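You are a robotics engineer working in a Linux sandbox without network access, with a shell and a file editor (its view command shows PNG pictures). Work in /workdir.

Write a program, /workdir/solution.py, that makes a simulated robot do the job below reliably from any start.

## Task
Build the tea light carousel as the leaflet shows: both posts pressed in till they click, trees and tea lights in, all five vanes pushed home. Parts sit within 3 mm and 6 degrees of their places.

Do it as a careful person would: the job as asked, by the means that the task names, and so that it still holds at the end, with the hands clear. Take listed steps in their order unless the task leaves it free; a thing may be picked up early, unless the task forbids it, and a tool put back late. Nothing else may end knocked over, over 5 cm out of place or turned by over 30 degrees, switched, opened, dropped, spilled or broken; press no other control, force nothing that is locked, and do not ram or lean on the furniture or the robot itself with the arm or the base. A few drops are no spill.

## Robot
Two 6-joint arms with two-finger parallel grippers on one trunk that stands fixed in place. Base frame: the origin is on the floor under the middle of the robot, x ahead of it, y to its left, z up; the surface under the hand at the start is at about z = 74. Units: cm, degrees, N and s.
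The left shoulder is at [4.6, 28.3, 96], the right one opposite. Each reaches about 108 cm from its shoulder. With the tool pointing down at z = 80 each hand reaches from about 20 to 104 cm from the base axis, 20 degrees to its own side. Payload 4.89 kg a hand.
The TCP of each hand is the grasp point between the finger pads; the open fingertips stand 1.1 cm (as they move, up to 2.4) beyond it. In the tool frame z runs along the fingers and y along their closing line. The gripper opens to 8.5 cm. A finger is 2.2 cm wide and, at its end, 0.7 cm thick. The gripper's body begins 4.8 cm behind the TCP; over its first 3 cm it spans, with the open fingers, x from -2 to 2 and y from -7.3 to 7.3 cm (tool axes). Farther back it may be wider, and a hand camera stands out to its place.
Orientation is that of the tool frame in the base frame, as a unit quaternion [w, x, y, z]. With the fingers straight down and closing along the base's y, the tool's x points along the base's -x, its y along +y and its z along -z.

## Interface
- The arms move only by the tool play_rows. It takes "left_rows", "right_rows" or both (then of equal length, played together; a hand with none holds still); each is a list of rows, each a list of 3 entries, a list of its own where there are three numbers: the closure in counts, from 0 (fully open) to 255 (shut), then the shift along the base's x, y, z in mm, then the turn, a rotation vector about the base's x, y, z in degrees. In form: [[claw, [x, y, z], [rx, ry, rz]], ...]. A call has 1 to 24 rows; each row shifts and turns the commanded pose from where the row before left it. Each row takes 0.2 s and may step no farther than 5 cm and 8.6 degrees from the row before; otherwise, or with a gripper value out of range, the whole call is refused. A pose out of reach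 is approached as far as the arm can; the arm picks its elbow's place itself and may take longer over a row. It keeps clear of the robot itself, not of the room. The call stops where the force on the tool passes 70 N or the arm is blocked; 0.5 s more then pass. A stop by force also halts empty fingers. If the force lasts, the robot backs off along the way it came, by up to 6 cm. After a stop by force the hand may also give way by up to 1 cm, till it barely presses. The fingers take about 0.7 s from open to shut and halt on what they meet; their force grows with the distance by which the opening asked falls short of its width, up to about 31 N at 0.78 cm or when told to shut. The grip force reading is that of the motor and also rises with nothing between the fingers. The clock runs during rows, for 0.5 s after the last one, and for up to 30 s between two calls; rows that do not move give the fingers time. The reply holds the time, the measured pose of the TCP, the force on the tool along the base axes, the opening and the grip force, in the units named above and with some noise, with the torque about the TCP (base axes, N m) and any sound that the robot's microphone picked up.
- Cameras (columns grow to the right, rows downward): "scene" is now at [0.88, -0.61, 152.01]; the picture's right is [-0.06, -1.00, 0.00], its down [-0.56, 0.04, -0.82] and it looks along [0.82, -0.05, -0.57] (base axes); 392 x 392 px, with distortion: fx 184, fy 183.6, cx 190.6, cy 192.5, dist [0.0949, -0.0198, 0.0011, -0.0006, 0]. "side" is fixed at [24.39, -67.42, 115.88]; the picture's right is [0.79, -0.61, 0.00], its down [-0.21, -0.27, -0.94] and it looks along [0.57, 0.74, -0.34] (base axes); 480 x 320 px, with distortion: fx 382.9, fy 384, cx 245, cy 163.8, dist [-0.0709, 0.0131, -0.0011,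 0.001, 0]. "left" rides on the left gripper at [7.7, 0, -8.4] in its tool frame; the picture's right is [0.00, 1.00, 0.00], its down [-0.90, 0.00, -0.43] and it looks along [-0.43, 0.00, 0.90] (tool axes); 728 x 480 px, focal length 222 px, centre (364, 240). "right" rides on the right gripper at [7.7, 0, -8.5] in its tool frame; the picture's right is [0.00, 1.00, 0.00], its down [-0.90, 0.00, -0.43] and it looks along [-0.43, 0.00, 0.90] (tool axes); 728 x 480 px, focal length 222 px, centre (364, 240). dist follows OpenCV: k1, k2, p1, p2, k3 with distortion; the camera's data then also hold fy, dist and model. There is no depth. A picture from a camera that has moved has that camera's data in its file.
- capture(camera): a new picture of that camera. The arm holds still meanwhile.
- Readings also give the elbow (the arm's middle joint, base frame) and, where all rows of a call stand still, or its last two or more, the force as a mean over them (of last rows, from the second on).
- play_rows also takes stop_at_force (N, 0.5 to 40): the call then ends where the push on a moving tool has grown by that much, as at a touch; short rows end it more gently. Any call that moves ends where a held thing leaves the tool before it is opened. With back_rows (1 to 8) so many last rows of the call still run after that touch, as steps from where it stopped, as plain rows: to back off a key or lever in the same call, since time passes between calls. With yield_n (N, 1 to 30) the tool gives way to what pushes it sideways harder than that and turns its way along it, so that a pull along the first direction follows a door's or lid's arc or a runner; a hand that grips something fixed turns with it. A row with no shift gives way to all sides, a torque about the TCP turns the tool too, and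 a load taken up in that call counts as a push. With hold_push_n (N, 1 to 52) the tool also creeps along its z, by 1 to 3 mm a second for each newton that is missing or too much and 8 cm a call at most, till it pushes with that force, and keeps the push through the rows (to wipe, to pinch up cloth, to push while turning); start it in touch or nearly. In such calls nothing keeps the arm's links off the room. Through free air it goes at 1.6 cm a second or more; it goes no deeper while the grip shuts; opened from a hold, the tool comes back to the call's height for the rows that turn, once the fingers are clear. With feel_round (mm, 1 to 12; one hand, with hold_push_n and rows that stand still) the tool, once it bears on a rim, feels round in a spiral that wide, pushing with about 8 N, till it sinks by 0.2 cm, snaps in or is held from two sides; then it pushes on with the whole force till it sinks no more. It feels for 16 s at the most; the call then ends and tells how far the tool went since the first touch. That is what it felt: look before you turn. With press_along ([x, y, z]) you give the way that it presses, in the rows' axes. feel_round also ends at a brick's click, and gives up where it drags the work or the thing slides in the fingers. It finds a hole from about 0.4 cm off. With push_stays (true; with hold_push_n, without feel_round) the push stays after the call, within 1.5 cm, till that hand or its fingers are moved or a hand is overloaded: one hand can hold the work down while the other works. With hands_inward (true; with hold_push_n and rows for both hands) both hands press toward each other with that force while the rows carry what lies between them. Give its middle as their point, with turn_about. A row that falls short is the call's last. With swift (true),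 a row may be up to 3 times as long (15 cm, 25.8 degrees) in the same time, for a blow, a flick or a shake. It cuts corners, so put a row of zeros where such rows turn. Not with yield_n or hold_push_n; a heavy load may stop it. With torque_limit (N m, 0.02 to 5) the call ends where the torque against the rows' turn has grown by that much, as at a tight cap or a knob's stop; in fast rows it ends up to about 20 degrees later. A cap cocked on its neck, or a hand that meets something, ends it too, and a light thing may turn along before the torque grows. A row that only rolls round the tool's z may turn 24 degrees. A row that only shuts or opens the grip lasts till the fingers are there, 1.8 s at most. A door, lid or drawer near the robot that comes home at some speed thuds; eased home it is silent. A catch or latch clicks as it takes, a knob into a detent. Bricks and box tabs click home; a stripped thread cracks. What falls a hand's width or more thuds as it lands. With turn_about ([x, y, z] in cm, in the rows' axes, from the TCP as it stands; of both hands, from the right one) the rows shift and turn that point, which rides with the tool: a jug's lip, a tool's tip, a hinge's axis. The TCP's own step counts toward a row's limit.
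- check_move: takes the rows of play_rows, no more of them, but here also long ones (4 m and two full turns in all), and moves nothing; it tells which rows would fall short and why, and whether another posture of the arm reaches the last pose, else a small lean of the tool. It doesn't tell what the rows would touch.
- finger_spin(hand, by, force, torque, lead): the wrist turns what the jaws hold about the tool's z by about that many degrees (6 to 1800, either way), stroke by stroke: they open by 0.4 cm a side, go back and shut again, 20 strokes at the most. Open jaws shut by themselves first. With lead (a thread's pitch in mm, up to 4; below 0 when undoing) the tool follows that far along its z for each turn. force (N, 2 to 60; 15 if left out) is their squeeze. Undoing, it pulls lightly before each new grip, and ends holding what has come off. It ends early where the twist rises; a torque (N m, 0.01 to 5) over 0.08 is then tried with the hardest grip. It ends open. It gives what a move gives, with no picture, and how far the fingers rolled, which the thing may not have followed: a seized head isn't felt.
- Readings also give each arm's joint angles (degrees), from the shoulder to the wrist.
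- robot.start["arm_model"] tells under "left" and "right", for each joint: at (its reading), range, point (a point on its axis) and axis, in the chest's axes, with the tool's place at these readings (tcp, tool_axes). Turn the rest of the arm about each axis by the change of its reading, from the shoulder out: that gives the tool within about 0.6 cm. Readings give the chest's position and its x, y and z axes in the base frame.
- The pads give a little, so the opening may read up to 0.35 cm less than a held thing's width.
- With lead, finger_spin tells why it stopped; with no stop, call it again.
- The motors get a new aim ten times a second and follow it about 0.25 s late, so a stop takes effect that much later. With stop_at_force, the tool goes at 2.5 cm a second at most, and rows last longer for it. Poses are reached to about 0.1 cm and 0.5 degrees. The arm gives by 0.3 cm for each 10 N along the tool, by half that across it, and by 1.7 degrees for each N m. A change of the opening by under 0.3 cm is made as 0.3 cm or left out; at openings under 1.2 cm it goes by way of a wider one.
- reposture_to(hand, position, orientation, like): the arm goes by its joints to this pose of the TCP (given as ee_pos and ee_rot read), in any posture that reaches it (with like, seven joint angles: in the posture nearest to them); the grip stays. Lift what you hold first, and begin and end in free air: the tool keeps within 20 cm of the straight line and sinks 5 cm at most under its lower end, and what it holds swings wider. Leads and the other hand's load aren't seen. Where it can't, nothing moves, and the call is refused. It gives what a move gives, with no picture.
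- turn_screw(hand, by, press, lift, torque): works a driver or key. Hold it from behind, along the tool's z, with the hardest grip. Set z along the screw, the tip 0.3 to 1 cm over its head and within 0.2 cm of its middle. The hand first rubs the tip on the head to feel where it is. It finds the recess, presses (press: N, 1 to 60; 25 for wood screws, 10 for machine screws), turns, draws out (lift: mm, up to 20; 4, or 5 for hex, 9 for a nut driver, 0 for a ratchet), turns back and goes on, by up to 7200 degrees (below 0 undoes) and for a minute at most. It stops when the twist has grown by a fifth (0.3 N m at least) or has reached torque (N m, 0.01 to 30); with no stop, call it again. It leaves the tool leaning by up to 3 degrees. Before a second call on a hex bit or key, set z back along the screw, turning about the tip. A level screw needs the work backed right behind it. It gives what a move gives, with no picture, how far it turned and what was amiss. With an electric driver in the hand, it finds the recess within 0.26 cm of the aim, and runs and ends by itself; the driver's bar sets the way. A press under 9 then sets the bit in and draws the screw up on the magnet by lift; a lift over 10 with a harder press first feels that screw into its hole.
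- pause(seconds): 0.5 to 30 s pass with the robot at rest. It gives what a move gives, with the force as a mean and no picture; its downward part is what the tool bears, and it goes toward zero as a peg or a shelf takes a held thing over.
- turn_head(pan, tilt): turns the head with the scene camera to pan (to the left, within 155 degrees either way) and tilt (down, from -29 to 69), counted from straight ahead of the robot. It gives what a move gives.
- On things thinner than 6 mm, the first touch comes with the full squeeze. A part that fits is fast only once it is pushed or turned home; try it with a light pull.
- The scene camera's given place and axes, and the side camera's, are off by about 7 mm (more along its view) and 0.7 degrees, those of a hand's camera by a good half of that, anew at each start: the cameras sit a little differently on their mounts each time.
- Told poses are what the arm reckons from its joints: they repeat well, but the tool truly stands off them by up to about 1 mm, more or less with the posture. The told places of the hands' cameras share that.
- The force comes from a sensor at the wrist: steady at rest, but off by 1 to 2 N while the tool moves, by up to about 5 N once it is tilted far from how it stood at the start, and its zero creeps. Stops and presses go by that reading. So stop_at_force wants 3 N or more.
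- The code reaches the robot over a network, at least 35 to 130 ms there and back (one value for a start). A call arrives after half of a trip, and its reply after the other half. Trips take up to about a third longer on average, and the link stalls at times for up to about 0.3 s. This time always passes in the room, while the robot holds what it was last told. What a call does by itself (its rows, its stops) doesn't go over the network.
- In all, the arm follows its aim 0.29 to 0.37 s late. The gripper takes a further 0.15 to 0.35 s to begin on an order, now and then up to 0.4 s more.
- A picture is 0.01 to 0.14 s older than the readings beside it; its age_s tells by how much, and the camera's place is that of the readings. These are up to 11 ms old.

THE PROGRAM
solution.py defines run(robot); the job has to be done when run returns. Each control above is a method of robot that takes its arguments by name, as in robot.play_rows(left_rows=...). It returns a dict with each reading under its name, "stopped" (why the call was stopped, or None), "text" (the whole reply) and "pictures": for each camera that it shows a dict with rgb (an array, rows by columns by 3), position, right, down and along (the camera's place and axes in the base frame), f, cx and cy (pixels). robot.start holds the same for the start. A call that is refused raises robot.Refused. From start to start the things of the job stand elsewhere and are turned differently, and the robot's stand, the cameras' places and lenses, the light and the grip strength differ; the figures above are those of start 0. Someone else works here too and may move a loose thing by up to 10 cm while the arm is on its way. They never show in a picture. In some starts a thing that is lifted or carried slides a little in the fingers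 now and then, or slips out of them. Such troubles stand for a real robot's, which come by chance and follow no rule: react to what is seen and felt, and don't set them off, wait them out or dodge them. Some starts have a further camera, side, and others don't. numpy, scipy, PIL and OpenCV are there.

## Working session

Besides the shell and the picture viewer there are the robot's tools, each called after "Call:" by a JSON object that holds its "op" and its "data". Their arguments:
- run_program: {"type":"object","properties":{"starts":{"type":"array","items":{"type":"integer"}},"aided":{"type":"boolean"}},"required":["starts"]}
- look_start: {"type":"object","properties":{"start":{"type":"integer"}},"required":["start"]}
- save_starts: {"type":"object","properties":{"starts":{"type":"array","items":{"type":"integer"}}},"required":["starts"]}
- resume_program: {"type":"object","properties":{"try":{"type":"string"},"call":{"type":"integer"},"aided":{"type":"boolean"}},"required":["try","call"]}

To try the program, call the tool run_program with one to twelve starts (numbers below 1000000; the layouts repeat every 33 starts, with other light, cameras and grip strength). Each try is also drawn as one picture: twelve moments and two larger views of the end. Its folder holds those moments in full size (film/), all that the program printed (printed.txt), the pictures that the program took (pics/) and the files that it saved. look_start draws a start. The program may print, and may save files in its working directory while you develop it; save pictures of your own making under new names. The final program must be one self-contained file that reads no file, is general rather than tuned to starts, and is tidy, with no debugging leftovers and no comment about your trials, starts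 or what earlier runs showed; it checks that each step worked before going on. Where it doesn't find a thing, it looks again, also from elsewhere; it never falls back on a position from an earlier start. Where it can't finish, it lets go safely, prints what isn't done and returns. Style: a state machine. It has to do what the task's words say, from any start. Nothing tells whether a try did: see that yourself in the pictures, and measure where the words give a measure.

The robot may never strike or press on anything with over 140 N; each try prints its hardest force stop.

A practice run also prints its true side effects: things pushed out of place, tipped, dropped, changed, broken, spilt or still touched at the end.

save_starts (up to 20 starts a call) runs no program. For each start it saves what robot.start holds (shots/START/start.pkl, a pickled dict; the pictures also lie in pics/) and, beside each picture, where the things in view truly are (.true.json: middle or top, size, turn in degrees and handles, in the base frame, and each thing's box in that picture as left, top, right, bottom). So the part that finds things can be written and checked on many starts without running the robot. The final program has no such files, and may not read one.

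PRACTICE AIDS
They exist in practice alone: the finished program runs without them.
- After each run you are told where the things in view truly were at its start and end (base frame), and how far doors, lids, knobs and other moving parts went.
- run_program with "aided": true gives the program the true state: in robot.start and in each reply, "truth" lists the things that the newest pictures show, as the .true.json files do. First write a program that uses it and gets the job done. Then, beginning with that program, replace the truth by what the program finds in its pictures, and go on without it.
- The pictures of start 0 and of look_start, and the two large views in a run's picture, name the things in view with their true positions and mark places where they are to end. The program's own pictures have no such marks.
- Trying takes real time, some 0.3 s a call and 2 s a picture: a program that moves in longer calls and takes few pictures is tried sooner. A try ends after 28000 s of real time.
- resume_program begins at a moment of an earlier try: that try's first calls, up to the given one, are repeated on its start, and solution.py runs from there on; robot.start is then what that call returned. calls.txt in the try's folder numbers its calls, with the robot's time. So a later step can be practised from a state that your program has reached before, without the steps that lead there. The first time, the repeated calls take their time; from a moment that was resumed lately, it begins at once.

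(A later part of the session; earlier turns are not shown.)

```bash
cd /workdir/src && cat h_job.py | head -520
```

```text
# --------------------------------------------------------------------------- the job

MAX_SETBACKS = 8           # in a row, without a part going home
MAX_INSPECTIONS = 3        # of the finished carousel
OVERVIEWS = ((55, 32, 106), (62, 20, 112), (50, 42, 112))
SURVEY_SPOTS = ((-18, 38), (-2, 33), (-2, 17), (-18, 20), (-18, 3), (-2, 2))
SURVEY_SHIFTS = ((0, 0, 30), (5, 6, 27), (-5, -4, 27))
SEARCH_ORDER = ("turntable", "bridge", "hub", "vane", "tree", "light", "post", "spindle")
PLAY = {"base": ((0.4, 0.4, 0.1), 0.03, 3.0), "turntable": (0.1, 0.5, 10.0),
        "spindle": (0.02, 0.3, 0.1), "hub": ((0.35, 0.35, 0.1), 3.0, 10.0)}
PEG_NUDGES = 0.1 * np.array([(0, 0), (1, 0), (-1, 0), (0, 1), (0, -1), (2, 0), (-2, 0), (0, 2), (0, -2)])
TAB_NUDGES = 0.08 * np.array([(0, 0), (1, 0), (-1, 0), (2, 0), (-2, 0), (0, 2), (0, -2), (3, 0), (-3, 0)])
LIGHT_PUSH = 1.2           # the loose base stands firm against this force at the hub
LEAD_IN = 0.25             # the gap from which a part is felt into its seat
SLOT_BEARING = -58.0       # where the next slot is turned to
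HANDY_BEARING = -90.0      # the middle of the right arm's range round the hub
LAST_BEARINGS = (-18.0, -90.0, -162.0)    # where the leaflet shows vanes


class State(Enum):
    FIND_BOARD = auto()    # take a first look over the table
    SURVEY = auto()        # take pictures of the whole board
    IDENTIFY = auto()      # find the base and the loose parts in them
    CALIBRATE = auto()     # find out how the cameras sit on the hands
    CHOOSE = auto()        # settle on the next part, its seat, the arm and the grasp
    AIM = auto()           # measure where the seat is
    FIND = auto()          # measure where the part is
    PICK = auto()          # grip the part and lift it
    TRANSPORT = auto()     # take it to just before its seat
    ALIGN = auto()         # line it up by a picture of both
    INSERT = auto()        # feel it into the seat
    PRESS = auto()         # press a post in till it clicks
    TURN_HUB = auto()      # turn the hub by the held vane, and push that home
    RELEASE = auto()       # let go and draw back
    PRESS_ON_TOP = auto()  # press a post that the grip could not
    CHECK = auto()         # see whether the part sits in its place
    PUSH_HOME = auto()     # push in the vanes that the fitting of later ones has jolted
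    INSPECT = auto()       # see whether all parts still do
    AFTER_DROP = auto()    # draw the empty fingers back from a part that has slipped out
    RECOVER = auto()       # get ready for a fresh look after a setback
    FINISH = auto()        # let go, get the hands out of the way and report
    DONE = auto()


class Job:
    """The state machine; each state is the method of its name, which gives the next state."""

    def __init__(self, robot):
        self.robot, self.room = robot, Room()
        self.arms = [Arm(robot, hand, self.room) for hand in HANDS]
        self.seats = leaflet()
        self.base = self.seats[0]
        self.part = self.seat = self.plan = self.spin = self.aimed = None
        self.views = []
        self.calibrated = False
        self.setbacks = self.misses = self.inspections = 0
        self.tab_lift = 0.08    # the hub can give way upward, so a vane is aimed a little high

    def run(self, state=State.FIND_BOARD):
        while state is not State.DONE:
            state = self.step(state)

    def step(self, state):
        try:
            return getattr(self, state.name.lower())()
        except (Setback, self.robot.Refused) as setback:
            print(f"{state.name}: {setback}")
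            self.setbacks += 1
            if isinstance(setback, Dropped):
                self.arm.held = None
            if self.setbacks > MAX_SETBACKS + 2:
                return State.DONE if state is State.FINISH else State.FINISH
            return State.AFTER_DROP if isinstance(setback, Dropped) else State.RECOVER

    # ----------------------------------------------------------------------- helpers

    def use(self, arm):
        """Makes arm the working one, with the other out of its way."""
        if arm is not self.arm:
            self.arm.park()
            self.arm = arm

    def loose(self, kind=None):
        built = self.base.load()
        return [part for part in self.room.parts if part not in built and kind in (None, part.kind)]

    def forget(self, part):
        self.room.parts = self.room.others(part)

    def refit(self, seat, parts, views, prior, spins=(0,), sigmas=WIDE):
        """Fits some parts as one with a seat's part, whose load moves along; tells whether they were seen."""
        pose = seat.part.pose
        shape = Group([Thing(part.kind, inverse(pose) @ part.pose) for part in parts])
        pose, support = best_fit(shape, [pose @ yawed(angle) for angle in spins], views, prior, sigmas, self.room.others(*parts))
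        if support > RECOGNISED:
            seat.move(pose)
        return support > RECOGNISED

    def locate(self, seat, views):
        """Measures where a part that bears others is; tells whether it was seen."""
        spins = range(-36, 36, 12) if seat.kind == "hub" else (0,)
        seen = self.refit(seat, seat.body(), views, leeway(*PLAY[seat.kind]), spins)
        if seen and seat.kind == "hub" and len(seat.body()) > 1:
            self.refit(seat, [seat.part], views, leeway(0.15, 1.5, 0.7), sigmas=WIDE[2:])
        return seen

    def locate_bearer(self, seat, views):
        """Measures the base and what bears a seat, unless that is the spindle, hidden under the hub."""
        seen = self.locate(self.base, views)
        if seat.bearer is self.base or (seat.kind == "hub" and seat.part):
            return seen
        return self.locate(seat.bearer, views)

    def look_at(self, part, farther=0.0):
        slant = 55.0 if part.kind in ("post", "spindle", "hub") else 38.0
        return self.arm.look(part.middle[None], 12.5 + 0.9 * np.linalg.norm(part.half) + farther, skip=[part], slant=slant)

    def weigh_up_grip(self, view):
        """Measures how the held part sits between the pads."""
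        arm = self.arm
        shape = Group([Thing(self.part.kind, arm.in_hand)])
        prior = leeway((0.08, 0.02, 0.08), (0.3, 1.0), 0.3, view.tool)
        pose, support = fit(shape, view.tool, [view], prior, WIDE[2:], self.room.others(self.part))
        if support > 0.3:
            arm.in_hand = inverse(view.tool) @ pose @ arm.in_hand
        self.part.pose = view.tool @ arm.in_hand

    def tool_at(self, gap):
        """The tool's pose that puts the held part that far before its seat."""
        return self.seat.drawn(gap) @ self.spin @ inverse(self.arm.in_hand)

    def let_go(self):
        """Opens the fingers a little and draws them back."""
        arm = self.arm
        arm.held = None
        arm.relax()
        arm.grip(max(arm.width, HOLDS[self.part.kind].width) + SLACK)
        arm.slide(backed(arm.aim, APPROACH))

    def get_ready(self, pushes):
        """Takes the shut fingers to the start of the easiest of some pushes, and gives that."""
        for push in sorted(pushes, key=lambda push: push.cost + (push.arm is not self.arm)):
            if np.isfinite(push.cost):
                self.use(push.arm)
                self.arm.grip(0)
                if self.arm.travel(push.tool):
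                    return push
        raise Setback(f"the {pushes[0].seat.kind} cannot be reached for a push")

    def sits_home(self, seat, views):
        """Looks for a seat's part near its place. Gives whether it is there, and its pose unless it was not seen."""
        part, others = seat.part, self.room.others(seat.part)
        pose, support = settle(part.kind, part.pose, views, others)
        if seat.kind == "light":
            level, backing = fit(part.shape, seat.rest, views, leeway((0.1, 0.1, 0.005), 0.05), WIDE[2:], others)
            pose = level if backing > 0.92 * support else pose
        distance, angle = seat.misfit(pose)
        return support > RECOGNISED and distance < 0.28 and angle < 7.0, pose if support > RECOGNISED else None

    def verify(self, seat):
        """Takes a close look at a seat's part, and tells whether it is home. If not, it is noted as loose or lost."""
        part = seat.part
        for farther in (0.0, 5.0):
            views = self.look_at(part, farther)
            self.locate_bearer(seat, views)
            seat.home, pose = self.sits_home(seat, views)
            if seat.home:
                part.pose = seat.rest if seat.tight else pose
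                return True
        if pose is None:
            self.forget(part)
        else:
            part.pose = pose
        if pose is None or seat.kind != "vane" or seat.misfit(pose)[0] > SLOT_DEPTH:
            seat.part = None
        return False

    # ----------------------------------------------------------------------- finding things

    def find_board(self):
        self.views = []
        for arm in self.arms:
            arm.park()
        for arm in self.arms:
            self.use(arm)
            place = np.array(OVERVIEWS[self.setbacks % len(OVERVIEWS)]) * [1, arm.side, 1]
            self.views += arm.picture_from([frame(tool_turn(0, 10), place)])
            arm.eye.balance([view for view in self.views if view.eye is arm.eye])
        if not self.room.find_board(self.views):
            raise Setback("the board was not found")
        return State.SURVEY

    def survey(self):
        self.views = []
        dx, dy, height = SURVEY_SHIFTS[self.setbacks % len(SURVEY_SHIFTS)]
        for arm in sorted(self.arms, key=lambda arm: arm is not self.arm):
            self.use(arm)
            arm.set_fingers(FULL_WIDTH)
            R, views = tool_turn(-10 * arm.side, 15), []
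            for x, y in SURVEY_SPOTS:
                pose = frame(R, carry(self.room.board.pose, (x + dx, (y + dy) * arm.side, height)) - R @ MOUNT[:3, 3])
                views += arm.picture_from([shifted(pose, (-back, 0, up)) for back in (0, 4, 9, 15) for up in (0, 4, 8)])
            arm.eye.balance(views)
            self.views += views
        return State.IDENTIFY

    def identify(self):
        room, views = self.room, self.views
        votes = room.votes_round_board(views, 19.0, 46.0)
        if not self.calibrated:
            room.parts, self.base.part = [], None
            room.map_clutter(views)
            self.base.part = next(iter(room.identify("base", 1, votes, views)), None)
            if not self.base.part:
                raise Setback("the base was not found")
            for kind in ("tree", "post"):
                room.identify(kind, 2, votes, views)
            return State.CALIBRATE
        self.follow_base(votes)
        for part in self.loose():
            near = sorted(views, key=lambda view: np.linalg.norm(view.pose[:3, 3] - part.middle))[:4]
            self.forget(part)
            part.pose, support = settle(part.kind, part.pose, near, room.parts)
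            if support > CERTAIN and room.could_hold(part):
                room.parts.append(part)
        missing = []
        for kind in SEARCH_ORDER:
            count = sum(seat.kind == kind and not seat.part for seat in self.seats) - len(self.loose(kind))
            if count and len(room.identify(kind, count, votes, views)) < count:
                missing.append(kind)
        if missing and self.setbacks < 2:
            raise Setback("not found: " + ", ".join(missing))
        return State.CHOOSE

    def follow_base(self, votes):
        """Makes sure where the base is, also if it has been moved."""
        before = self.base.part.pose
        near = sorted(self.views, key=lambda view: np.linalg.norm(view.pose[:3, 3] - before[:3, 3]))[:4]
        if self.locate(self.base, near):
            return
        for _, pose in zip(range(5), votes.search("base")):
            turned = wrap(heading(pose[:3, 0]) - heading(before[:3, 0]), 180)
            self.base.move(frame(turn([0, 0, turned]) @ before[:3, :3], (*pose[:2, 3], before[2, 3])))
            if self.locate(self.base, near):
                return
        self.base.move(before)
        raise Setback("the base was not found")

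    def calibrate(self):
        base, heights = self.base.part, []
        for arm in sorted(self.arms, key=lambda arm: arm is not self.arm):
            self.use(arm)
            views = arm.look(carry(base.pose, [UP / 2]), 18.0, count=5, skip=[base], slant=30.0, rolling=True)
            arm.eye.mount = MOUNT.copy()
            if len(views) < 4 or fit_mount(arm.eye, [base], views) < RECOGNISED:
                arm.eye.mount = MOUNT.copy()
                raise Setback("the base did not show as it should")
            heights.append(base.pose[2, 3])
        self.room.table = np.mean(heights) - BASE_RISE - MAT_RISE
        self.room.find_board(self.views)
        self.room.map_clutter(self.views)
        self.room.parts = [base]
        self.calibrated = self.base.home = True
        return State.IDENTIFY

    # ----------------------------------------------------------------------- planning

    def choose(self):
        seats = [seat for seat in self.seats if not seat.home]
        if not seats:
            return State.INSPECT if self.inspections < MAX_INSPECTIONS else State.FINISH
        seats = [seat for seat in seats if seat.kind == seats[0].kind]
        if seats[0].kind == "vane":
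            empty = [seat for seat in seats if not seat.part]
            if not empty:
                return State.PUSH_HOME
            seats = [min(empty, key=lambda seat: abs(wrap(seat.bearing - HANDY_BEARING)))]
        self.plan = self.plan_for(seats)
        if not self.plan and seats[0].kind == "vane":
            self.plan = self.plan_to_turn(seats[0])
        if not self.plan:
            raise Setback(f"there is no way to fit a {seats[0].kind}")
        self.use(self.plan.arm)
        self.part, self.seat, self.misses = self.plan.part, self.plan.seat, 0
        return State.AIM if self.seat.bearer else State.FIND

    def plan_for(self, seats):
        """Pairs the loose parts with some like seats and gives a plan for the hardest pair that has one."""
        parts = self.loose(seats[0].kind)
        if not parts:
            raise Setback(f"no {seats[0].kind} was found")
        plans = [[cheapest(Plan(arm, part, seat) for arm in self.arms) for seat in seats] for part in parts]
        costs = np.array([[plan.cost if plan else 1e3 for plan in row] for row in plans])
        for i, j in sorted(zip(*linear_sum_assignment(costs)), key=lambda pair: -costs[pair]):
            plan = plans[i][j] or self.plan_a_detour(parts[i], seats)
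            if plan:
                return plan
        return None

    def plan_a_detour(self, part, seats):
        """A plan that puts a part down where it can be gripped in a way that suits one of the seats."""
        if all(np.isinf(delivery_strain(arm, part, HOLDS[part.kind].poses, seat)).all() for arm in self.arms for seat in seats):
            return None
        pose = part.pose
        for place in resting_places(self.room, part):
            first = cheapest(Plan(arm, part, place) for arm in self.arms)
            if first:
                part.pose = place.goal
                second = cheapest(Plan(arm, part, seat) for arm in self.arms for seat in seats)
                part.pose = pose
                if second:
                    return first
        return None

    def plan_to_turn(self, wanted):
        """A plan to grip the fitted vane that can bring the wanted slot farthest toward the arm."""
        sense = np.sign(wrap(SLOT_BEARING - wanted.bearing))
        fitted = sorted((seat for seat in wanted.bearer.borne if seat.part), key=lambda seat: sense * wrap(seat.bearing - HANDY_BEARING))
        return next(filter(None, (cheapest([Plan(self.arms[1], seat.part, seat)]) for seat in fitted)), None)

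    # ----------------------------------------------------------------------- fitting one part

    def aim(self):
        seat = self.seat
        spots = [seat.drawn(seat.depth)[:3, 3]]
        if seat.kind == "bridge":
            spots = carry(seat.drawn(seat.depth), [(-POST_SPAN, 0, 0), (POST_SPAN, 0, 0)])
        views = self.arm.look(np.array(spots), 17.0, skip=seat.bearer.body(), slant=55.0 if seat.kind in ("hub", "vane") else 38.0)
        if not self.locate_bearer(seat, views):
            raise Setback(f"the {seat.bearer.kind} is not where it was")
        self.views, self.aimed = [], seat.bearer.part.pose
        return State.PICK if seat.part else State.FIND

    def find(self):
        part = self.part
        self.views = self.look_at(part)
        pose, support = settle(part.kind, part.pose, self.views, self.room.others(part))
        if support < RECOGNISED:
            self.forget(part)
            raise Setback(f"the {part.kind} is not where it was")
        part.pose = pose
        return State.PICK

    def pick(self):
        arm, part, seat, hold = self.arm, self.part, self.seat, HOLDS[self.part.kind]
        plan = cheapest([Plan(arm, part, seat)])
        if not plan:
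            self.setbacks += 1
            return State.CHOOSE if self.setbacks < MAX_SETBACKS else State.FINISH
        part.pose = plan.pose
        arm.set_fingers(hold.width + SLACK)
        if not arm.travel(backed(part.pose @ plan.grasp, APPROACH)):
            raise Setback(f"there is no clear way to the {part.kind}")
        view, others = arm.picture(), self.room.others(part)
        pose, support = fit(part.shape, part.pose, [view], leeway(0.1, 1.0), FINE, others)
        if support < 0.35:
            if not seat.part:
                self.forget(part)
            raise Setback(f"the {part.kind} is no longer there")
        part.pose = fit(part.shape, part.pose, self.views + [view], leeway(0.1, 1.0), FINE, others)[0]
        grasp = part.pose @ plan.grasp
        if not arm.feel(grasp, 0.4, 6.0) and apart(arm.pose, grasp)[0] > 0.3:
            arm.slide(backed(grasp, APPROACH))
            raise Setback(f"the fingers met something on their way to the {part.kind}")
        arm.grip(0)
        if abs(arm.width - hold.width + 0.05) > 0.4:
            self.let_go()
            raise Setback(f"the fingers did not close on the {part.kind} as they should")
        arm.held = part
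        arm.in_hand = shifted(inverse(plan.grasp), carry(inverse(arm.pose), grasp[:3, 3]) * [1, 0, 1])
        if seat.part:
            self.spin = np.eye(4)
            return State.TURN_HUB
        near_seat = seat.bearer and np.linalg.norm(part.middle - carry(seat.goal, part.centre)) < 2.5
        way = (seat.depth + HOVER) * seat.way_out if near_seat else 2.5 * UP
        arm.slide(shifted(arm.aim, way), 0.5)
        self.weigh_up_grip(arm.picture())
        return State.TRANSPORT

    def transport(self):
        arm, seat = self.arm, self.seat
        spins = HOLDS[seat.kind].spins
        spins = spins[::len(spins) // seat.symmetry]
        grasps = spins @ inverse(arm.in_hand)
        rolls = arm.kinematics.solve(seat.goal @ grasps)[0][:, 5] - arm.kinematics.solve(arm.aim)[0][5]
        costs = delivery_strain(arm, self.part, grasps, seat, give=0.25) + np.abs(rolls) / 200
        for index in np.argsort(costs)[:min(4, np.isfinite(costs).sum())]:
            self.spin = spins[index]
            if arm.travel(self.tool_at(seat.depth + HOVER + 1.5)):
                return State.ALIGN
        raise Setback(f"there is no clear way for the {seat.kind}")

    def align(self):
        arm, seat = self.arm, self.seat
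        arm.slide(self.tool_at(seat.depth + HOVER), 0.5)
        view = arm.picture()
        self.weigh_up_grip(view)
        if seat.bearer and seat.kind != "hub":
            shift = 0.1 if self.misses else 0.03
            seat.bearer.move(self.aimed)
            parts = [seat.bearer.part] if seat.kind == "vane" else seat.bearer.body()
            self.refit(seat.bearer, parts, [view], leeway((shift, shift, 0.008), 0.15, 0.5), sigmas=WIDE[2:])
        return State.INSERT

    def insert(self):
        arm, seat = self.arm, self.seat
        if seat.kind == "vane":
            nudge = (TAB_NUDGES[self.misses] + (self.tab_lift, 0)) @ seat.goal[:3, [2, 1]].T
        else:
            closing = self.tool_at(0)[:3, 1]
            nudge = PEG_NUDGES[self.misses] @ [np.cross(closing, seat.way_out), closing]
        hover, lead_in = (shifted(self.tool_at(seat.depth + gap), nudge) for gap in (HOVER, LEAD_IN))
        arm.arrive(line(arm.aim, hover, 0.5) + line(hover, lead_in, 0.4))
        arm.clicked = False
        if seat.kind == "vane":
            arm.probe(shifted(self.tool_at(-1.0), nudge), 0.15, LIGHT_PUSH)
        else:
            arm.feel(shifted(self.tool_at(-0.6), nudge), 0.15, 4.0)
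        self.part.pose = arm.pose @ arm.in_hand
        short = seat.way_out @ (arm.pose - self.tool_at(0))[:3, 3]
        if not seat.bearer or short < 0.27 + kept_off(seat.kind, inverse(arm.in_hand)):
            self.tab_lift += 0.5 * TAB_NUDGES[self.misses, 0] * (seat.kind == "vane")
            return {"post": State.PRESS, "vane": State.TURN_HUB}.get(seat.bearer and seat.kind, State.RELEASE)
        arm.slide(shifted(arm.aim, (seat.depth + HOVER - short) * seat.way_out), 0.4)
        self.misses += 1
        if self.misses == len(PEG_NUDGES):
            raise Setback(f"the {seat.kind} does not go in")
        return State.ALIGN

    def press(self):
        arm = self.arm
        for pose in line(arm.aim, shifted(arm.aim, -1.8 * self.seat.way_out), 0.2):
            if not arm.clicked:
                arm.play([pose], still=2)
        return State.RELEASE

    def turn_hub(self):
        arm, seat, hub = self.arm, self.seat, self.seat.bearer
        seat.part, seat.home, self.part.pose = self.part, True, seat.goal
        centre = (self.base.part.pose @ hub.bearer.place @ hub.place)[:3, 3]
        hub.move(yawed(heading(hub.part.pose[:3, 0]), centre))
        turns = np.arange(-99, 100, 3)
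        hubs = np.array([hub.part.pose @ yawed(angle) for angle in turns])
        tools = hubs @ seat.place @ inverse(arm.in_hand)
        steps = np.array([backed(tools, by) for by in (0, APPROACH)])
        blocked = turns[np.isinf(strain(arm, steps, HOLDS["vane"].width + SLACK, hub.load())) & (turns != 0)]
        limits = blocked[blocked < 0].max(initial=-102) + 3, blocked[blocked > 0].min(initial=102) - 3
        wishes = [wrap(SLOT_BEARING - slot.bearing) for slot in hub.borne if not slot.part]
        wishes = wishes or [wrap(bearing - seat.bearing) for bearing in LAST_BEARINGS]
        angle = np.clip(min(wishes, key=lambda wish: abs(wish - np.clip(wish, *limits))), *limits)
        poses = line(arm.aim, self.tool_at(0), 0.2, 1.5)
        for pose in line(hub.part.pose, hub.part.pose @ yawed(angle), 1.0, 3.0):
            hub.move(pose)
            poses.append(self.tool_at(0))
        arm.play(poses, still=2)
        arm.probe(self.tool_at(-0.9), 0.15, LIGHT_PUSH)
        arm.play([shifted(arm.pose, 0.15 * seat.way_out)])
        return State.RELEASE

    def release(self):
        self.let_go()
        if not self.seat.bearer:
            self.setbacks += 1
            return State.CHOOSE if self.setbacks < MAX_SETBACKS else State.FINISH
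        return State.CHECK

    def check(self):
        seat = self.seat
        seat.part, self.part.pose = self.part, seat.rest
        if not self.verify(seat):
            raise Setback(f"the {seat.kind} is not in its place")
        if seat.kind == "post" and not self.arm.clicked:
            return State.PRESS_ON_TOP
        for other in seat.bearer.borne * (seat.kind == "vane"):
            other.home = other is seat
        self.setbacks = 0
        return State.CHOOSE

    def press_on_top(self):
        start = carry(self.part.pose, (POST_LENGTH + 2) * UP)
        push = self.get_ready([Push(arm, self.seat, start, -2.5 * UP) for arm in self.arms])
        arm = self.arm
        arm.clicked = False
        for force in (20.0, 30.0, 40.0):
            if not arm.clicked:
                arm.feel(shifted(push.tool, -5.5 * UP), 0.25, force)
        arm.slide(push.tool)
        if not arm.clicked:
            print("the post took a full push without a click")
        arm.clicked = True
        return State.CHECK

    def push_home(self):
        push = self.get_ready([Push(arm, seat, carry(seat.part.pose, (VANE_LENGTH + 3, 0, 0)) - 1.4 * UP, -3 * seat.way_out)
                               for seat in self.seats if not seat.home for arm in self.arms])
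        arm, seat, balls = self.arm, push.seat, gripper_balls(0)
        goal = shifted(push.tool, -4.5 * seat.way_out)
        poses = line(arm.aim, goal, 0.1)
        gaps = np.array([seat.part.clearance(carry(pose, balls[:, :3]), balls[:, 3]).min() for pose in poses])
        arm.slide(poses[np.argmax(gaps < 0.45)], 0.4)
        missed = arm.probe(goal, 0.15, LIGHT_PUSH)
        arm.play(line(arm.aim, shifted(arm.aim, 0.6 * seat.way_out), 0.15))
        arm.arrive(line(arm.aim, push.tool, 0.5) + line(push.tool, shifted(push.tool, APPROACH * UP), 1.0))
        if missed:
            raise Setback("the vane was not felt")
        seat.home, seat.part.pose = True, seat.rest
        return State.CHOOSE

    # ----------------------------------------------------------------------- the end, and setbacks

    def inspect(self):
        arm, hub = self.arm, self.seats[-1].bearer
        fitted = [seat for seat in self.seats[1:] if seat.part]
        self.inspections += len(fitted) == len(self.seats) - 1
        low = arm.look(carry(self.base.part.pose, circle(4.0, 2.5, 4)), 24.0, skip=[self.base.part], slant=55.0)
        high = arm.look(hub.part.middle[None], 21.0, skip=hub.load(), slant=30.0) if hub.home else []
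```

```bash
cd /workdir/src && sed -n 520,600p h_job.py; cat f_arm.py
```

```text
        high = arm.look(hub.part.middle[None], 21.0, skip=hub.load(), slant=30.0) if hub.home else []
        for seat in fitted:
            views = high if hub in (seat, seat.bearer) else low
            if seat is fitted[0] or seat is hub:
                self.locate(self.base, views)
            if seat.borne and seat.kind != "spindle":
                self.locate(seat, views)
            elif seat.kind in ("tree", "light", "vane") and not self.sits_home(seat, views)[0]:
                self.verify(seat)
        if not all(seat.part for seat in self.seats):
            return State.SURVEY
        if hub.part.tilt > 3.0:
            min(hub.borne, key=lambda seat: seat.rest[2, 3]).home = False
        return State.FINISH if all(seat.home for seat in self.seats) else State.CHOOSE

    def recover(self):
        arm = self.arm
        if not self.calibrated:
            return State.FIND_BOARD if self.setbacks < MAX_SETBACKS else State.FINISH
        if arm.held and self.seat.part is arm.held:
            return State.RELEASE
        if arm.held:
            spins = HOLDS[self.part.kind].spins
            for self.seat in resting_places(self.room, self.part):
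                if np.isfinite(delivery_strain(arm, self.part, spins @ inverse(arm.in_hand), self.seat)).any():
                    self.misses = 0
                    return State.TRANSPORT
            return State.FINISH
        if self.setbacks >= MAX_SETBACKS:
            return State.FINISH
        return State.INSPECT if self.seats[2].part and self.setbacks == 1 else State.SURVEY

    def after_drop(self):
        part, seat = self.part, self.seat
        part.pose = self.arm.pose @ self.arm.in_hand
        self.let_go()
        if seat.bearer and seat.misfit(part.pose)[0] < seat.depth + HOVER + 0.5:
            return State.CHECK
        self.forget(part)
        return State.RECOVER

    def finish(self):
        undone = [seat.kind for seat in self.seats[1:] if not seat.home]
        print("not fitted: " + ", ".join(undone) if undone else "the carousel is built")
        if self.arm.held:
            self.arm.feel(shifted(self.arm.aim, -25 * UP), 0.3, 4.0)
            self.let_go()
        self.arm.park()
        return State.DONE


def run(robot):
    Job(robot).run()


# --------------------------------------------------------------------------- the arm

FULL_WIDTH = 8.5
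LINK_RADIUS = 5.2
ROUTE_GAP = 1.6            # wanted between the arm and anything else, away from a route's ends
ROUTE_HEIGHT = 8.0         # wanted between the TCP and the mat, away from a route's ends
PARK = np.array([44.0, 44.0, 104.0])


class Setback(Exception):
    """A step went wrong in a way that calls for a fresh look."""


class Dropped(Setback):
    """The part has left the fingers."""


class Arm:
    """One arm: its moves, its fingers and its camera."""

    def __init__(self, robot, hand, room):
        self.robot, self.hand, self.room = robot, hand, room
        self.side = 1 if hand == "left" else -1
        self.kinematics = Kinematics(robot.start, hand)
        self.eye = Eye()
        self.reading = robot.start
        self.aim = self.pose
        self.claw = 0
        self.held = None
        self.in_hand = None
        self.clicked = False

    @property
    def pose(self):
        w, x, y, z = self.reading[self.hand + "_ee_rot"]
        return frame(Rotation.from_quat([x, y, z, w]).as_matrix(), self.reading[self.hand + "_ee_pos"])

    @property
    def width(self):
        return self.reading[self.hand + "_width"]

    @property
    def force(self):
        return np.array(self.reading.get(self.hand + "_mean force", self.reading[self.hand + "_force"]))

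    def play(self, poses, still=0, touch=None):
        """Plays a row for each pose. Tells whether the tool got there without the touch that was looked out for."""
        poses = list(poses)
        poses += [poses[-1] if poses else self.aim] * still
        options = {"stop_at_force": touch} if touch else {}
        for first in range(0, len(poses), 24):
            chain = [self.aim] + poses[first:first + 24]
            rows = [[self.claw, (10 * (B[:3, 3] - A[:3, 3])).tolist(), turn_of(B[:3, :3] @ A[:3, :3].T).tolist()]
                    for A, B in zip(chain, chain[1:])]
            self.reading = self.robot.play_rows(**{self.hand + "_rows": rows}, **options)
            self.aim = chain[-1]
            self.clicked |= any(row.startswith("heard") and ("snap" in row or "click" in row) for row in self.reading["text"].splitlines())
            stopped = self.reading["stopped"]
            if stopped or apart(self.aim, self.pose)[0] > 2.5:
                way = unit(chain[-1][:3, 3] - chain[0][:3, 3])
                self.aim = shifted(self.aim, way * (way @ (self.pose - self.aim)[:3, 3])) if touch else self.pose
            if self.held and ("left the tool" in (stopped or "") or self.width < HOLDS[self.held.kind].width - 0.65):
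                raise Dropped(f"the {self.held.kind} slipped out of the fingers")
            if stopped and not touch:
                raise Setback(stopped)
            if stopped:
                return False
        return True

    def arrive(self, poses):
        """Plays poses that end in free air, and makes sure that the tool stands at the last one."""
        for _ in range(3):
            self.play(poses, still=2)
            distance, angle = apart(poses[-1], self.pose)
            if distance < 0.14 and angle < 0.8:
                self.aim = blend(self.aim, self.pose, 0.3)
                return
            self.aim = self.pose
            poses = line(self.aim, poses[-1], 1.0)
        if distance > 0.5 or angle > 2.5:
            raise Setback("the arm did not get where it was sent")

    def slide(self, goal, step=1.0):
        self.arrive(line(self.aim, goal, step))

    def feel(self, goal, step, touch):
        """Moves straight toward goal; tells whether it got there without meeting anything."""
        return self.play(line(self.aim, goal, step), touch=touch)

    def probe(self, goal, step, resistance):
        """Like feel, but for a light resistance: the force is weighed at rest after each step."""
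        way, rest = unit((goal - self.aim)[:3, 3]), self.force
        for pose in line(self.aim, goal, step):
            self.play([pose], still=2)
            if (rest - self.force) @ way > resistance:
                return False
        return True

    def relax(self):
        """Stops pushing on what the tool bears on."""
        self.play(line(self.aim, self.pose, 0.5))

    def set_fingers(self, width):
        self.claw = int(np.clip(round((FULL_WIDTH - width) * 30), 0, 255))

    def grip(self, width):
        self.set_fingers(width)
        self.play([], still=2)

    def picture(self):
        return View(self.robot.capture(camera=self.hand)["pictures"][self.hand], self.eye, self.width)

    def judge(self, poses, width, skip=(), load=None):
        """For tool poses: the postures, the margin of reach, and the gap to each obstacle.

        load is a part's shape and its pose in the tool frame.
        """
        balls = gripper_balls(width)
        balls[:, 3] += np.where(balls[:, 2] < fingertip(width) - 3.5, 0.4, 0)
        if load:
            shape, in_hand = load
            balls = np.vstack([balls, np.column_stack([carry(in_hand, shape.balls[:, :3]), shape.balls[:, 3]])])
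        q, reach = self.kinematics.solve(poses)
        joints = self.kinematics.place(q)[1]
        links = np.concatenate([joints, (joints[..., 1:, :] + joints[..., :-1, :]) / 2], -2)
        centres = np.concatenate([balls[:, :3] @ np.swapaxes(poses[..., :3, :3], -1, -2) + poses[..., None, :3, 3], links], -2)
        radii = np.concatenate([balls[:, 3], np.full(links.shape[-2], LINK_RADIUS)])
        other_hand = np.linalg.norm(centres[..., :2] - PARK[:2] * [1, -self.side], axis=-1) - radii - 16
        return q, np.minimum(reach, other_hand.min(-1)), self.room.gaps(centres, radii, skip)

    def leg(self, A, B):
        """Poses from A to B with the TCP on the straight line and the wrist's joints turning evenly."""
        distance, angle = apart(A, B)
        (a, b), _ = self.kinematics.solve(np.array([A, B]))
        if angle < 20 and abs(a[5] - b[5]) < 120:
            return np.array(line(A, B, 1.0))
        shares = np.linspace(0, 1, 2 + int(max(distance, np.abs(b - a)[[0, 3, 4, 5]].sum() / 3.5)))[1:, None]
        poses = self.kinematics.place(a + shares * (b - a))[0]
        poses[:, :3, 3] = A[:3, 3] + shares * (B[:3, 3] - A[:3, 3])
        poses[-1] = B
        return poses

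    def route(self, goal, width):
        """The shortest of some simple ways to goal that keeps clear of everything, as legs of poses with their gaps."""
        skip = (self.held,)
        load = self.held and (self.held.shape, self.in_hand)
        ends = np.array([self.aim, goal])
        _, end_reach, end_gaps = self.judge(ends, width, skip, load)
        end_gaps = np.minimum(0.7 * end_gaps, end_gaps - 0.1)
        gates = []
        for end in ends:
            home = unit((self.kinematics.shoulder - end[:3, 3]) * [1, 1, 0])
            offsets = [rise * UP + back * home for rise, back in
                       ((0, 0), (2, 0), (4, 0), (8, 0), (14, 0), (21, 0), (4, 4), (9, 7), (16, 10), (23, 12), (1, 8), (4, 16), (0, 24))]
            gates.append([shifted(end, offset) for offset in offsets + [-6 * end[:3, 2], -12 * end[:3, 2]]])
        judged = {}

        def clear_leg(key, A, B):
            if key not in judged:
                poses = self.leg(A, B)
                _, reach, gaps = self.judge(poses, width, skip, load)
                away = np.linalg.norm(poses[:, None, :3, 3] - ends[:, :3, 3], axis=2)
                wanted = np.minimum((end_gaps[:, None] + 0.2 * away).min(2), ROUTE_GAP)
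                lowest = np.minimum((ends[:, 2, 3] - 0.5 + 0.4 * away).min(1), self.room.mat + ROUTE_HEIGHT)
                good = np.all(gaps >= wanted) and np.all(poses[:, 2, 3] > lowest) and reach.min() > min(0.1, end_reach.min() - 0.1)
                judged[key] = (poses, gaps.min(0)) if good else None
            return judged[key]

        def length(pair):
            stops = np.array([ends[0], gates[0][pair[0]], gates[1][pair[1]], ends[1]])[:, :3, 3]
            return np.linalg.norm(np.diff(stops, axis=0), axis=1).sum()

        for i, j in sorted(np.ndindex(len(gates[0]), len(gates[1])), key=length):
            legs = [((i, None), ends[0], gates[0][i])] * (i > 0) + [((None, j), gates[1][j], ends[1])] * (j > 0)
            legs.append(((i, j), gates[0][i], gates[1][j]))
            if all(clear_leg(*leg) for leg in legs):
                return [judged[key] for key in ((i, None), (i, j), (None, j)) if key in judged]
        return None

    def travel(self, goal):
        """Goes to goal by a clear route, slowly where it is close to something. Tells whether there is a route."""
        legs = self.route(goal, self.width if self.held else max(self.width, FULL_WIDTH - self.claw / 30))
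        if not legs:
            return False
        rows, last = [], self.aim
        for poses, gaps in legs:
            steps = np.clip(1.3 * gaps, 1.0, 3.2 if self.held else 4.6)
            for pose, following, step in zip(poses, poses[1:], steps):
                distance, angle = apart(last, following)
                if distance > step or angle > 8.4:
                    rows += line(last, pose, 4.9, 8.5)
                    last = pose
            rows += line(last, poses[-1], 4.9, 8.5) + [poses[-1]]
            last = poses[-1]
        self.arrive(rows[:-1])
        return True

    def park(self):
        goal = frame(tool_turn(0, 10), PARK * [1, self.side, 1])
        self.set_fingers(FULL_WIDTH)
        if apart(self.aim, goal)[0] > 1.0 and not self.travel(goal):
            raise Setback(f"the {self.hand} arm has no clear way back")

    def picture_from(self, poses):
        """A list with a picture from the first of these tool poses that can be reached, or an empty one."""
        _, reach, gaps = self.judge(np.array(poses), FULL_WIDTH)
        for pose in np.array(poses)[(reach > 0.5) & (gaps.min(0) > 2.2)]:
            if self.travel(pose):
                return [self.picture()]
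        return []

    def look(self, spots, distance, count=2, skip=(), slant=38.0, rolling=False):
        """Pictures of some spots from about that distance and slant, each from another side."""
        middle = spots.mean(0)
        ahead = heading(middle - self.kinematics.shoulder)
        turns = np.array([tool_turn(ahead + yaw, pitch, roll) for yaw in range(-75, 76, 25)
                          for pitch in range(0, 61, 15) for roll in (0, -75, 75, -150, 150)])
        ranges = np.repeat(distance * np.array([1.0, 1.25, 1.6]), len(turns))
        turns = np.tile(turns, (3, 1, 1))
        sights = turns @ turn([0, -11, 0])[:, 2]
        eyes = middle - ranges[:, None] * sights
        poses = np.array([frame(R, eye - R @ MOUNT[:3, 3]) for R, eye in zip(turns, eyes)])
        q, reach, gaps = self.judge(poses, FULL_WIDTH)
        lines = spots[:, None, None] + np.arange(1.0, 12.0, 0.8)[:, None] * unit(eyes - spots[:, None])[:, :, None]
        hidden = np.mean(self.room.gaps(lines, 0.0, skip).min(0) < 0.25, 0)
        cost = 3 * (ranges / distance - 1) + 5 * hidden + np.abs(np.degrees(np.arccos(-sights[:, 2])) - slant) / 30
        cost[(reach < 0.8) | (gaps.min(0) < 2.2)] = np.inf
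        self.set_fingers(FULL_WIDTH)
        views = []
        for _ in range(count + 6):
            best = np.argmin(cost + np.abs(q - self.kinematics.solve(self.aim)[0]).sum(1) / 300)
            if len(views) == count or np.isinf(cost[best]):
                break
            if self.travel(poses[best]):
                if self.width < FULL_WIDTH - 0.3:
                    self.grip(FULL_WIDTH)
                views.append(self.picture())
                cost += 3 * np.exp(-np.degrees(np.arccos(np.clip(sights @ sights[best], -1, 1))) / 30)
                cost += 4 * rolling * np.exp(-np.abs(q[:, 5] - q[best, 5]) / 50)
            cost[best] = np.inf
        return views
```

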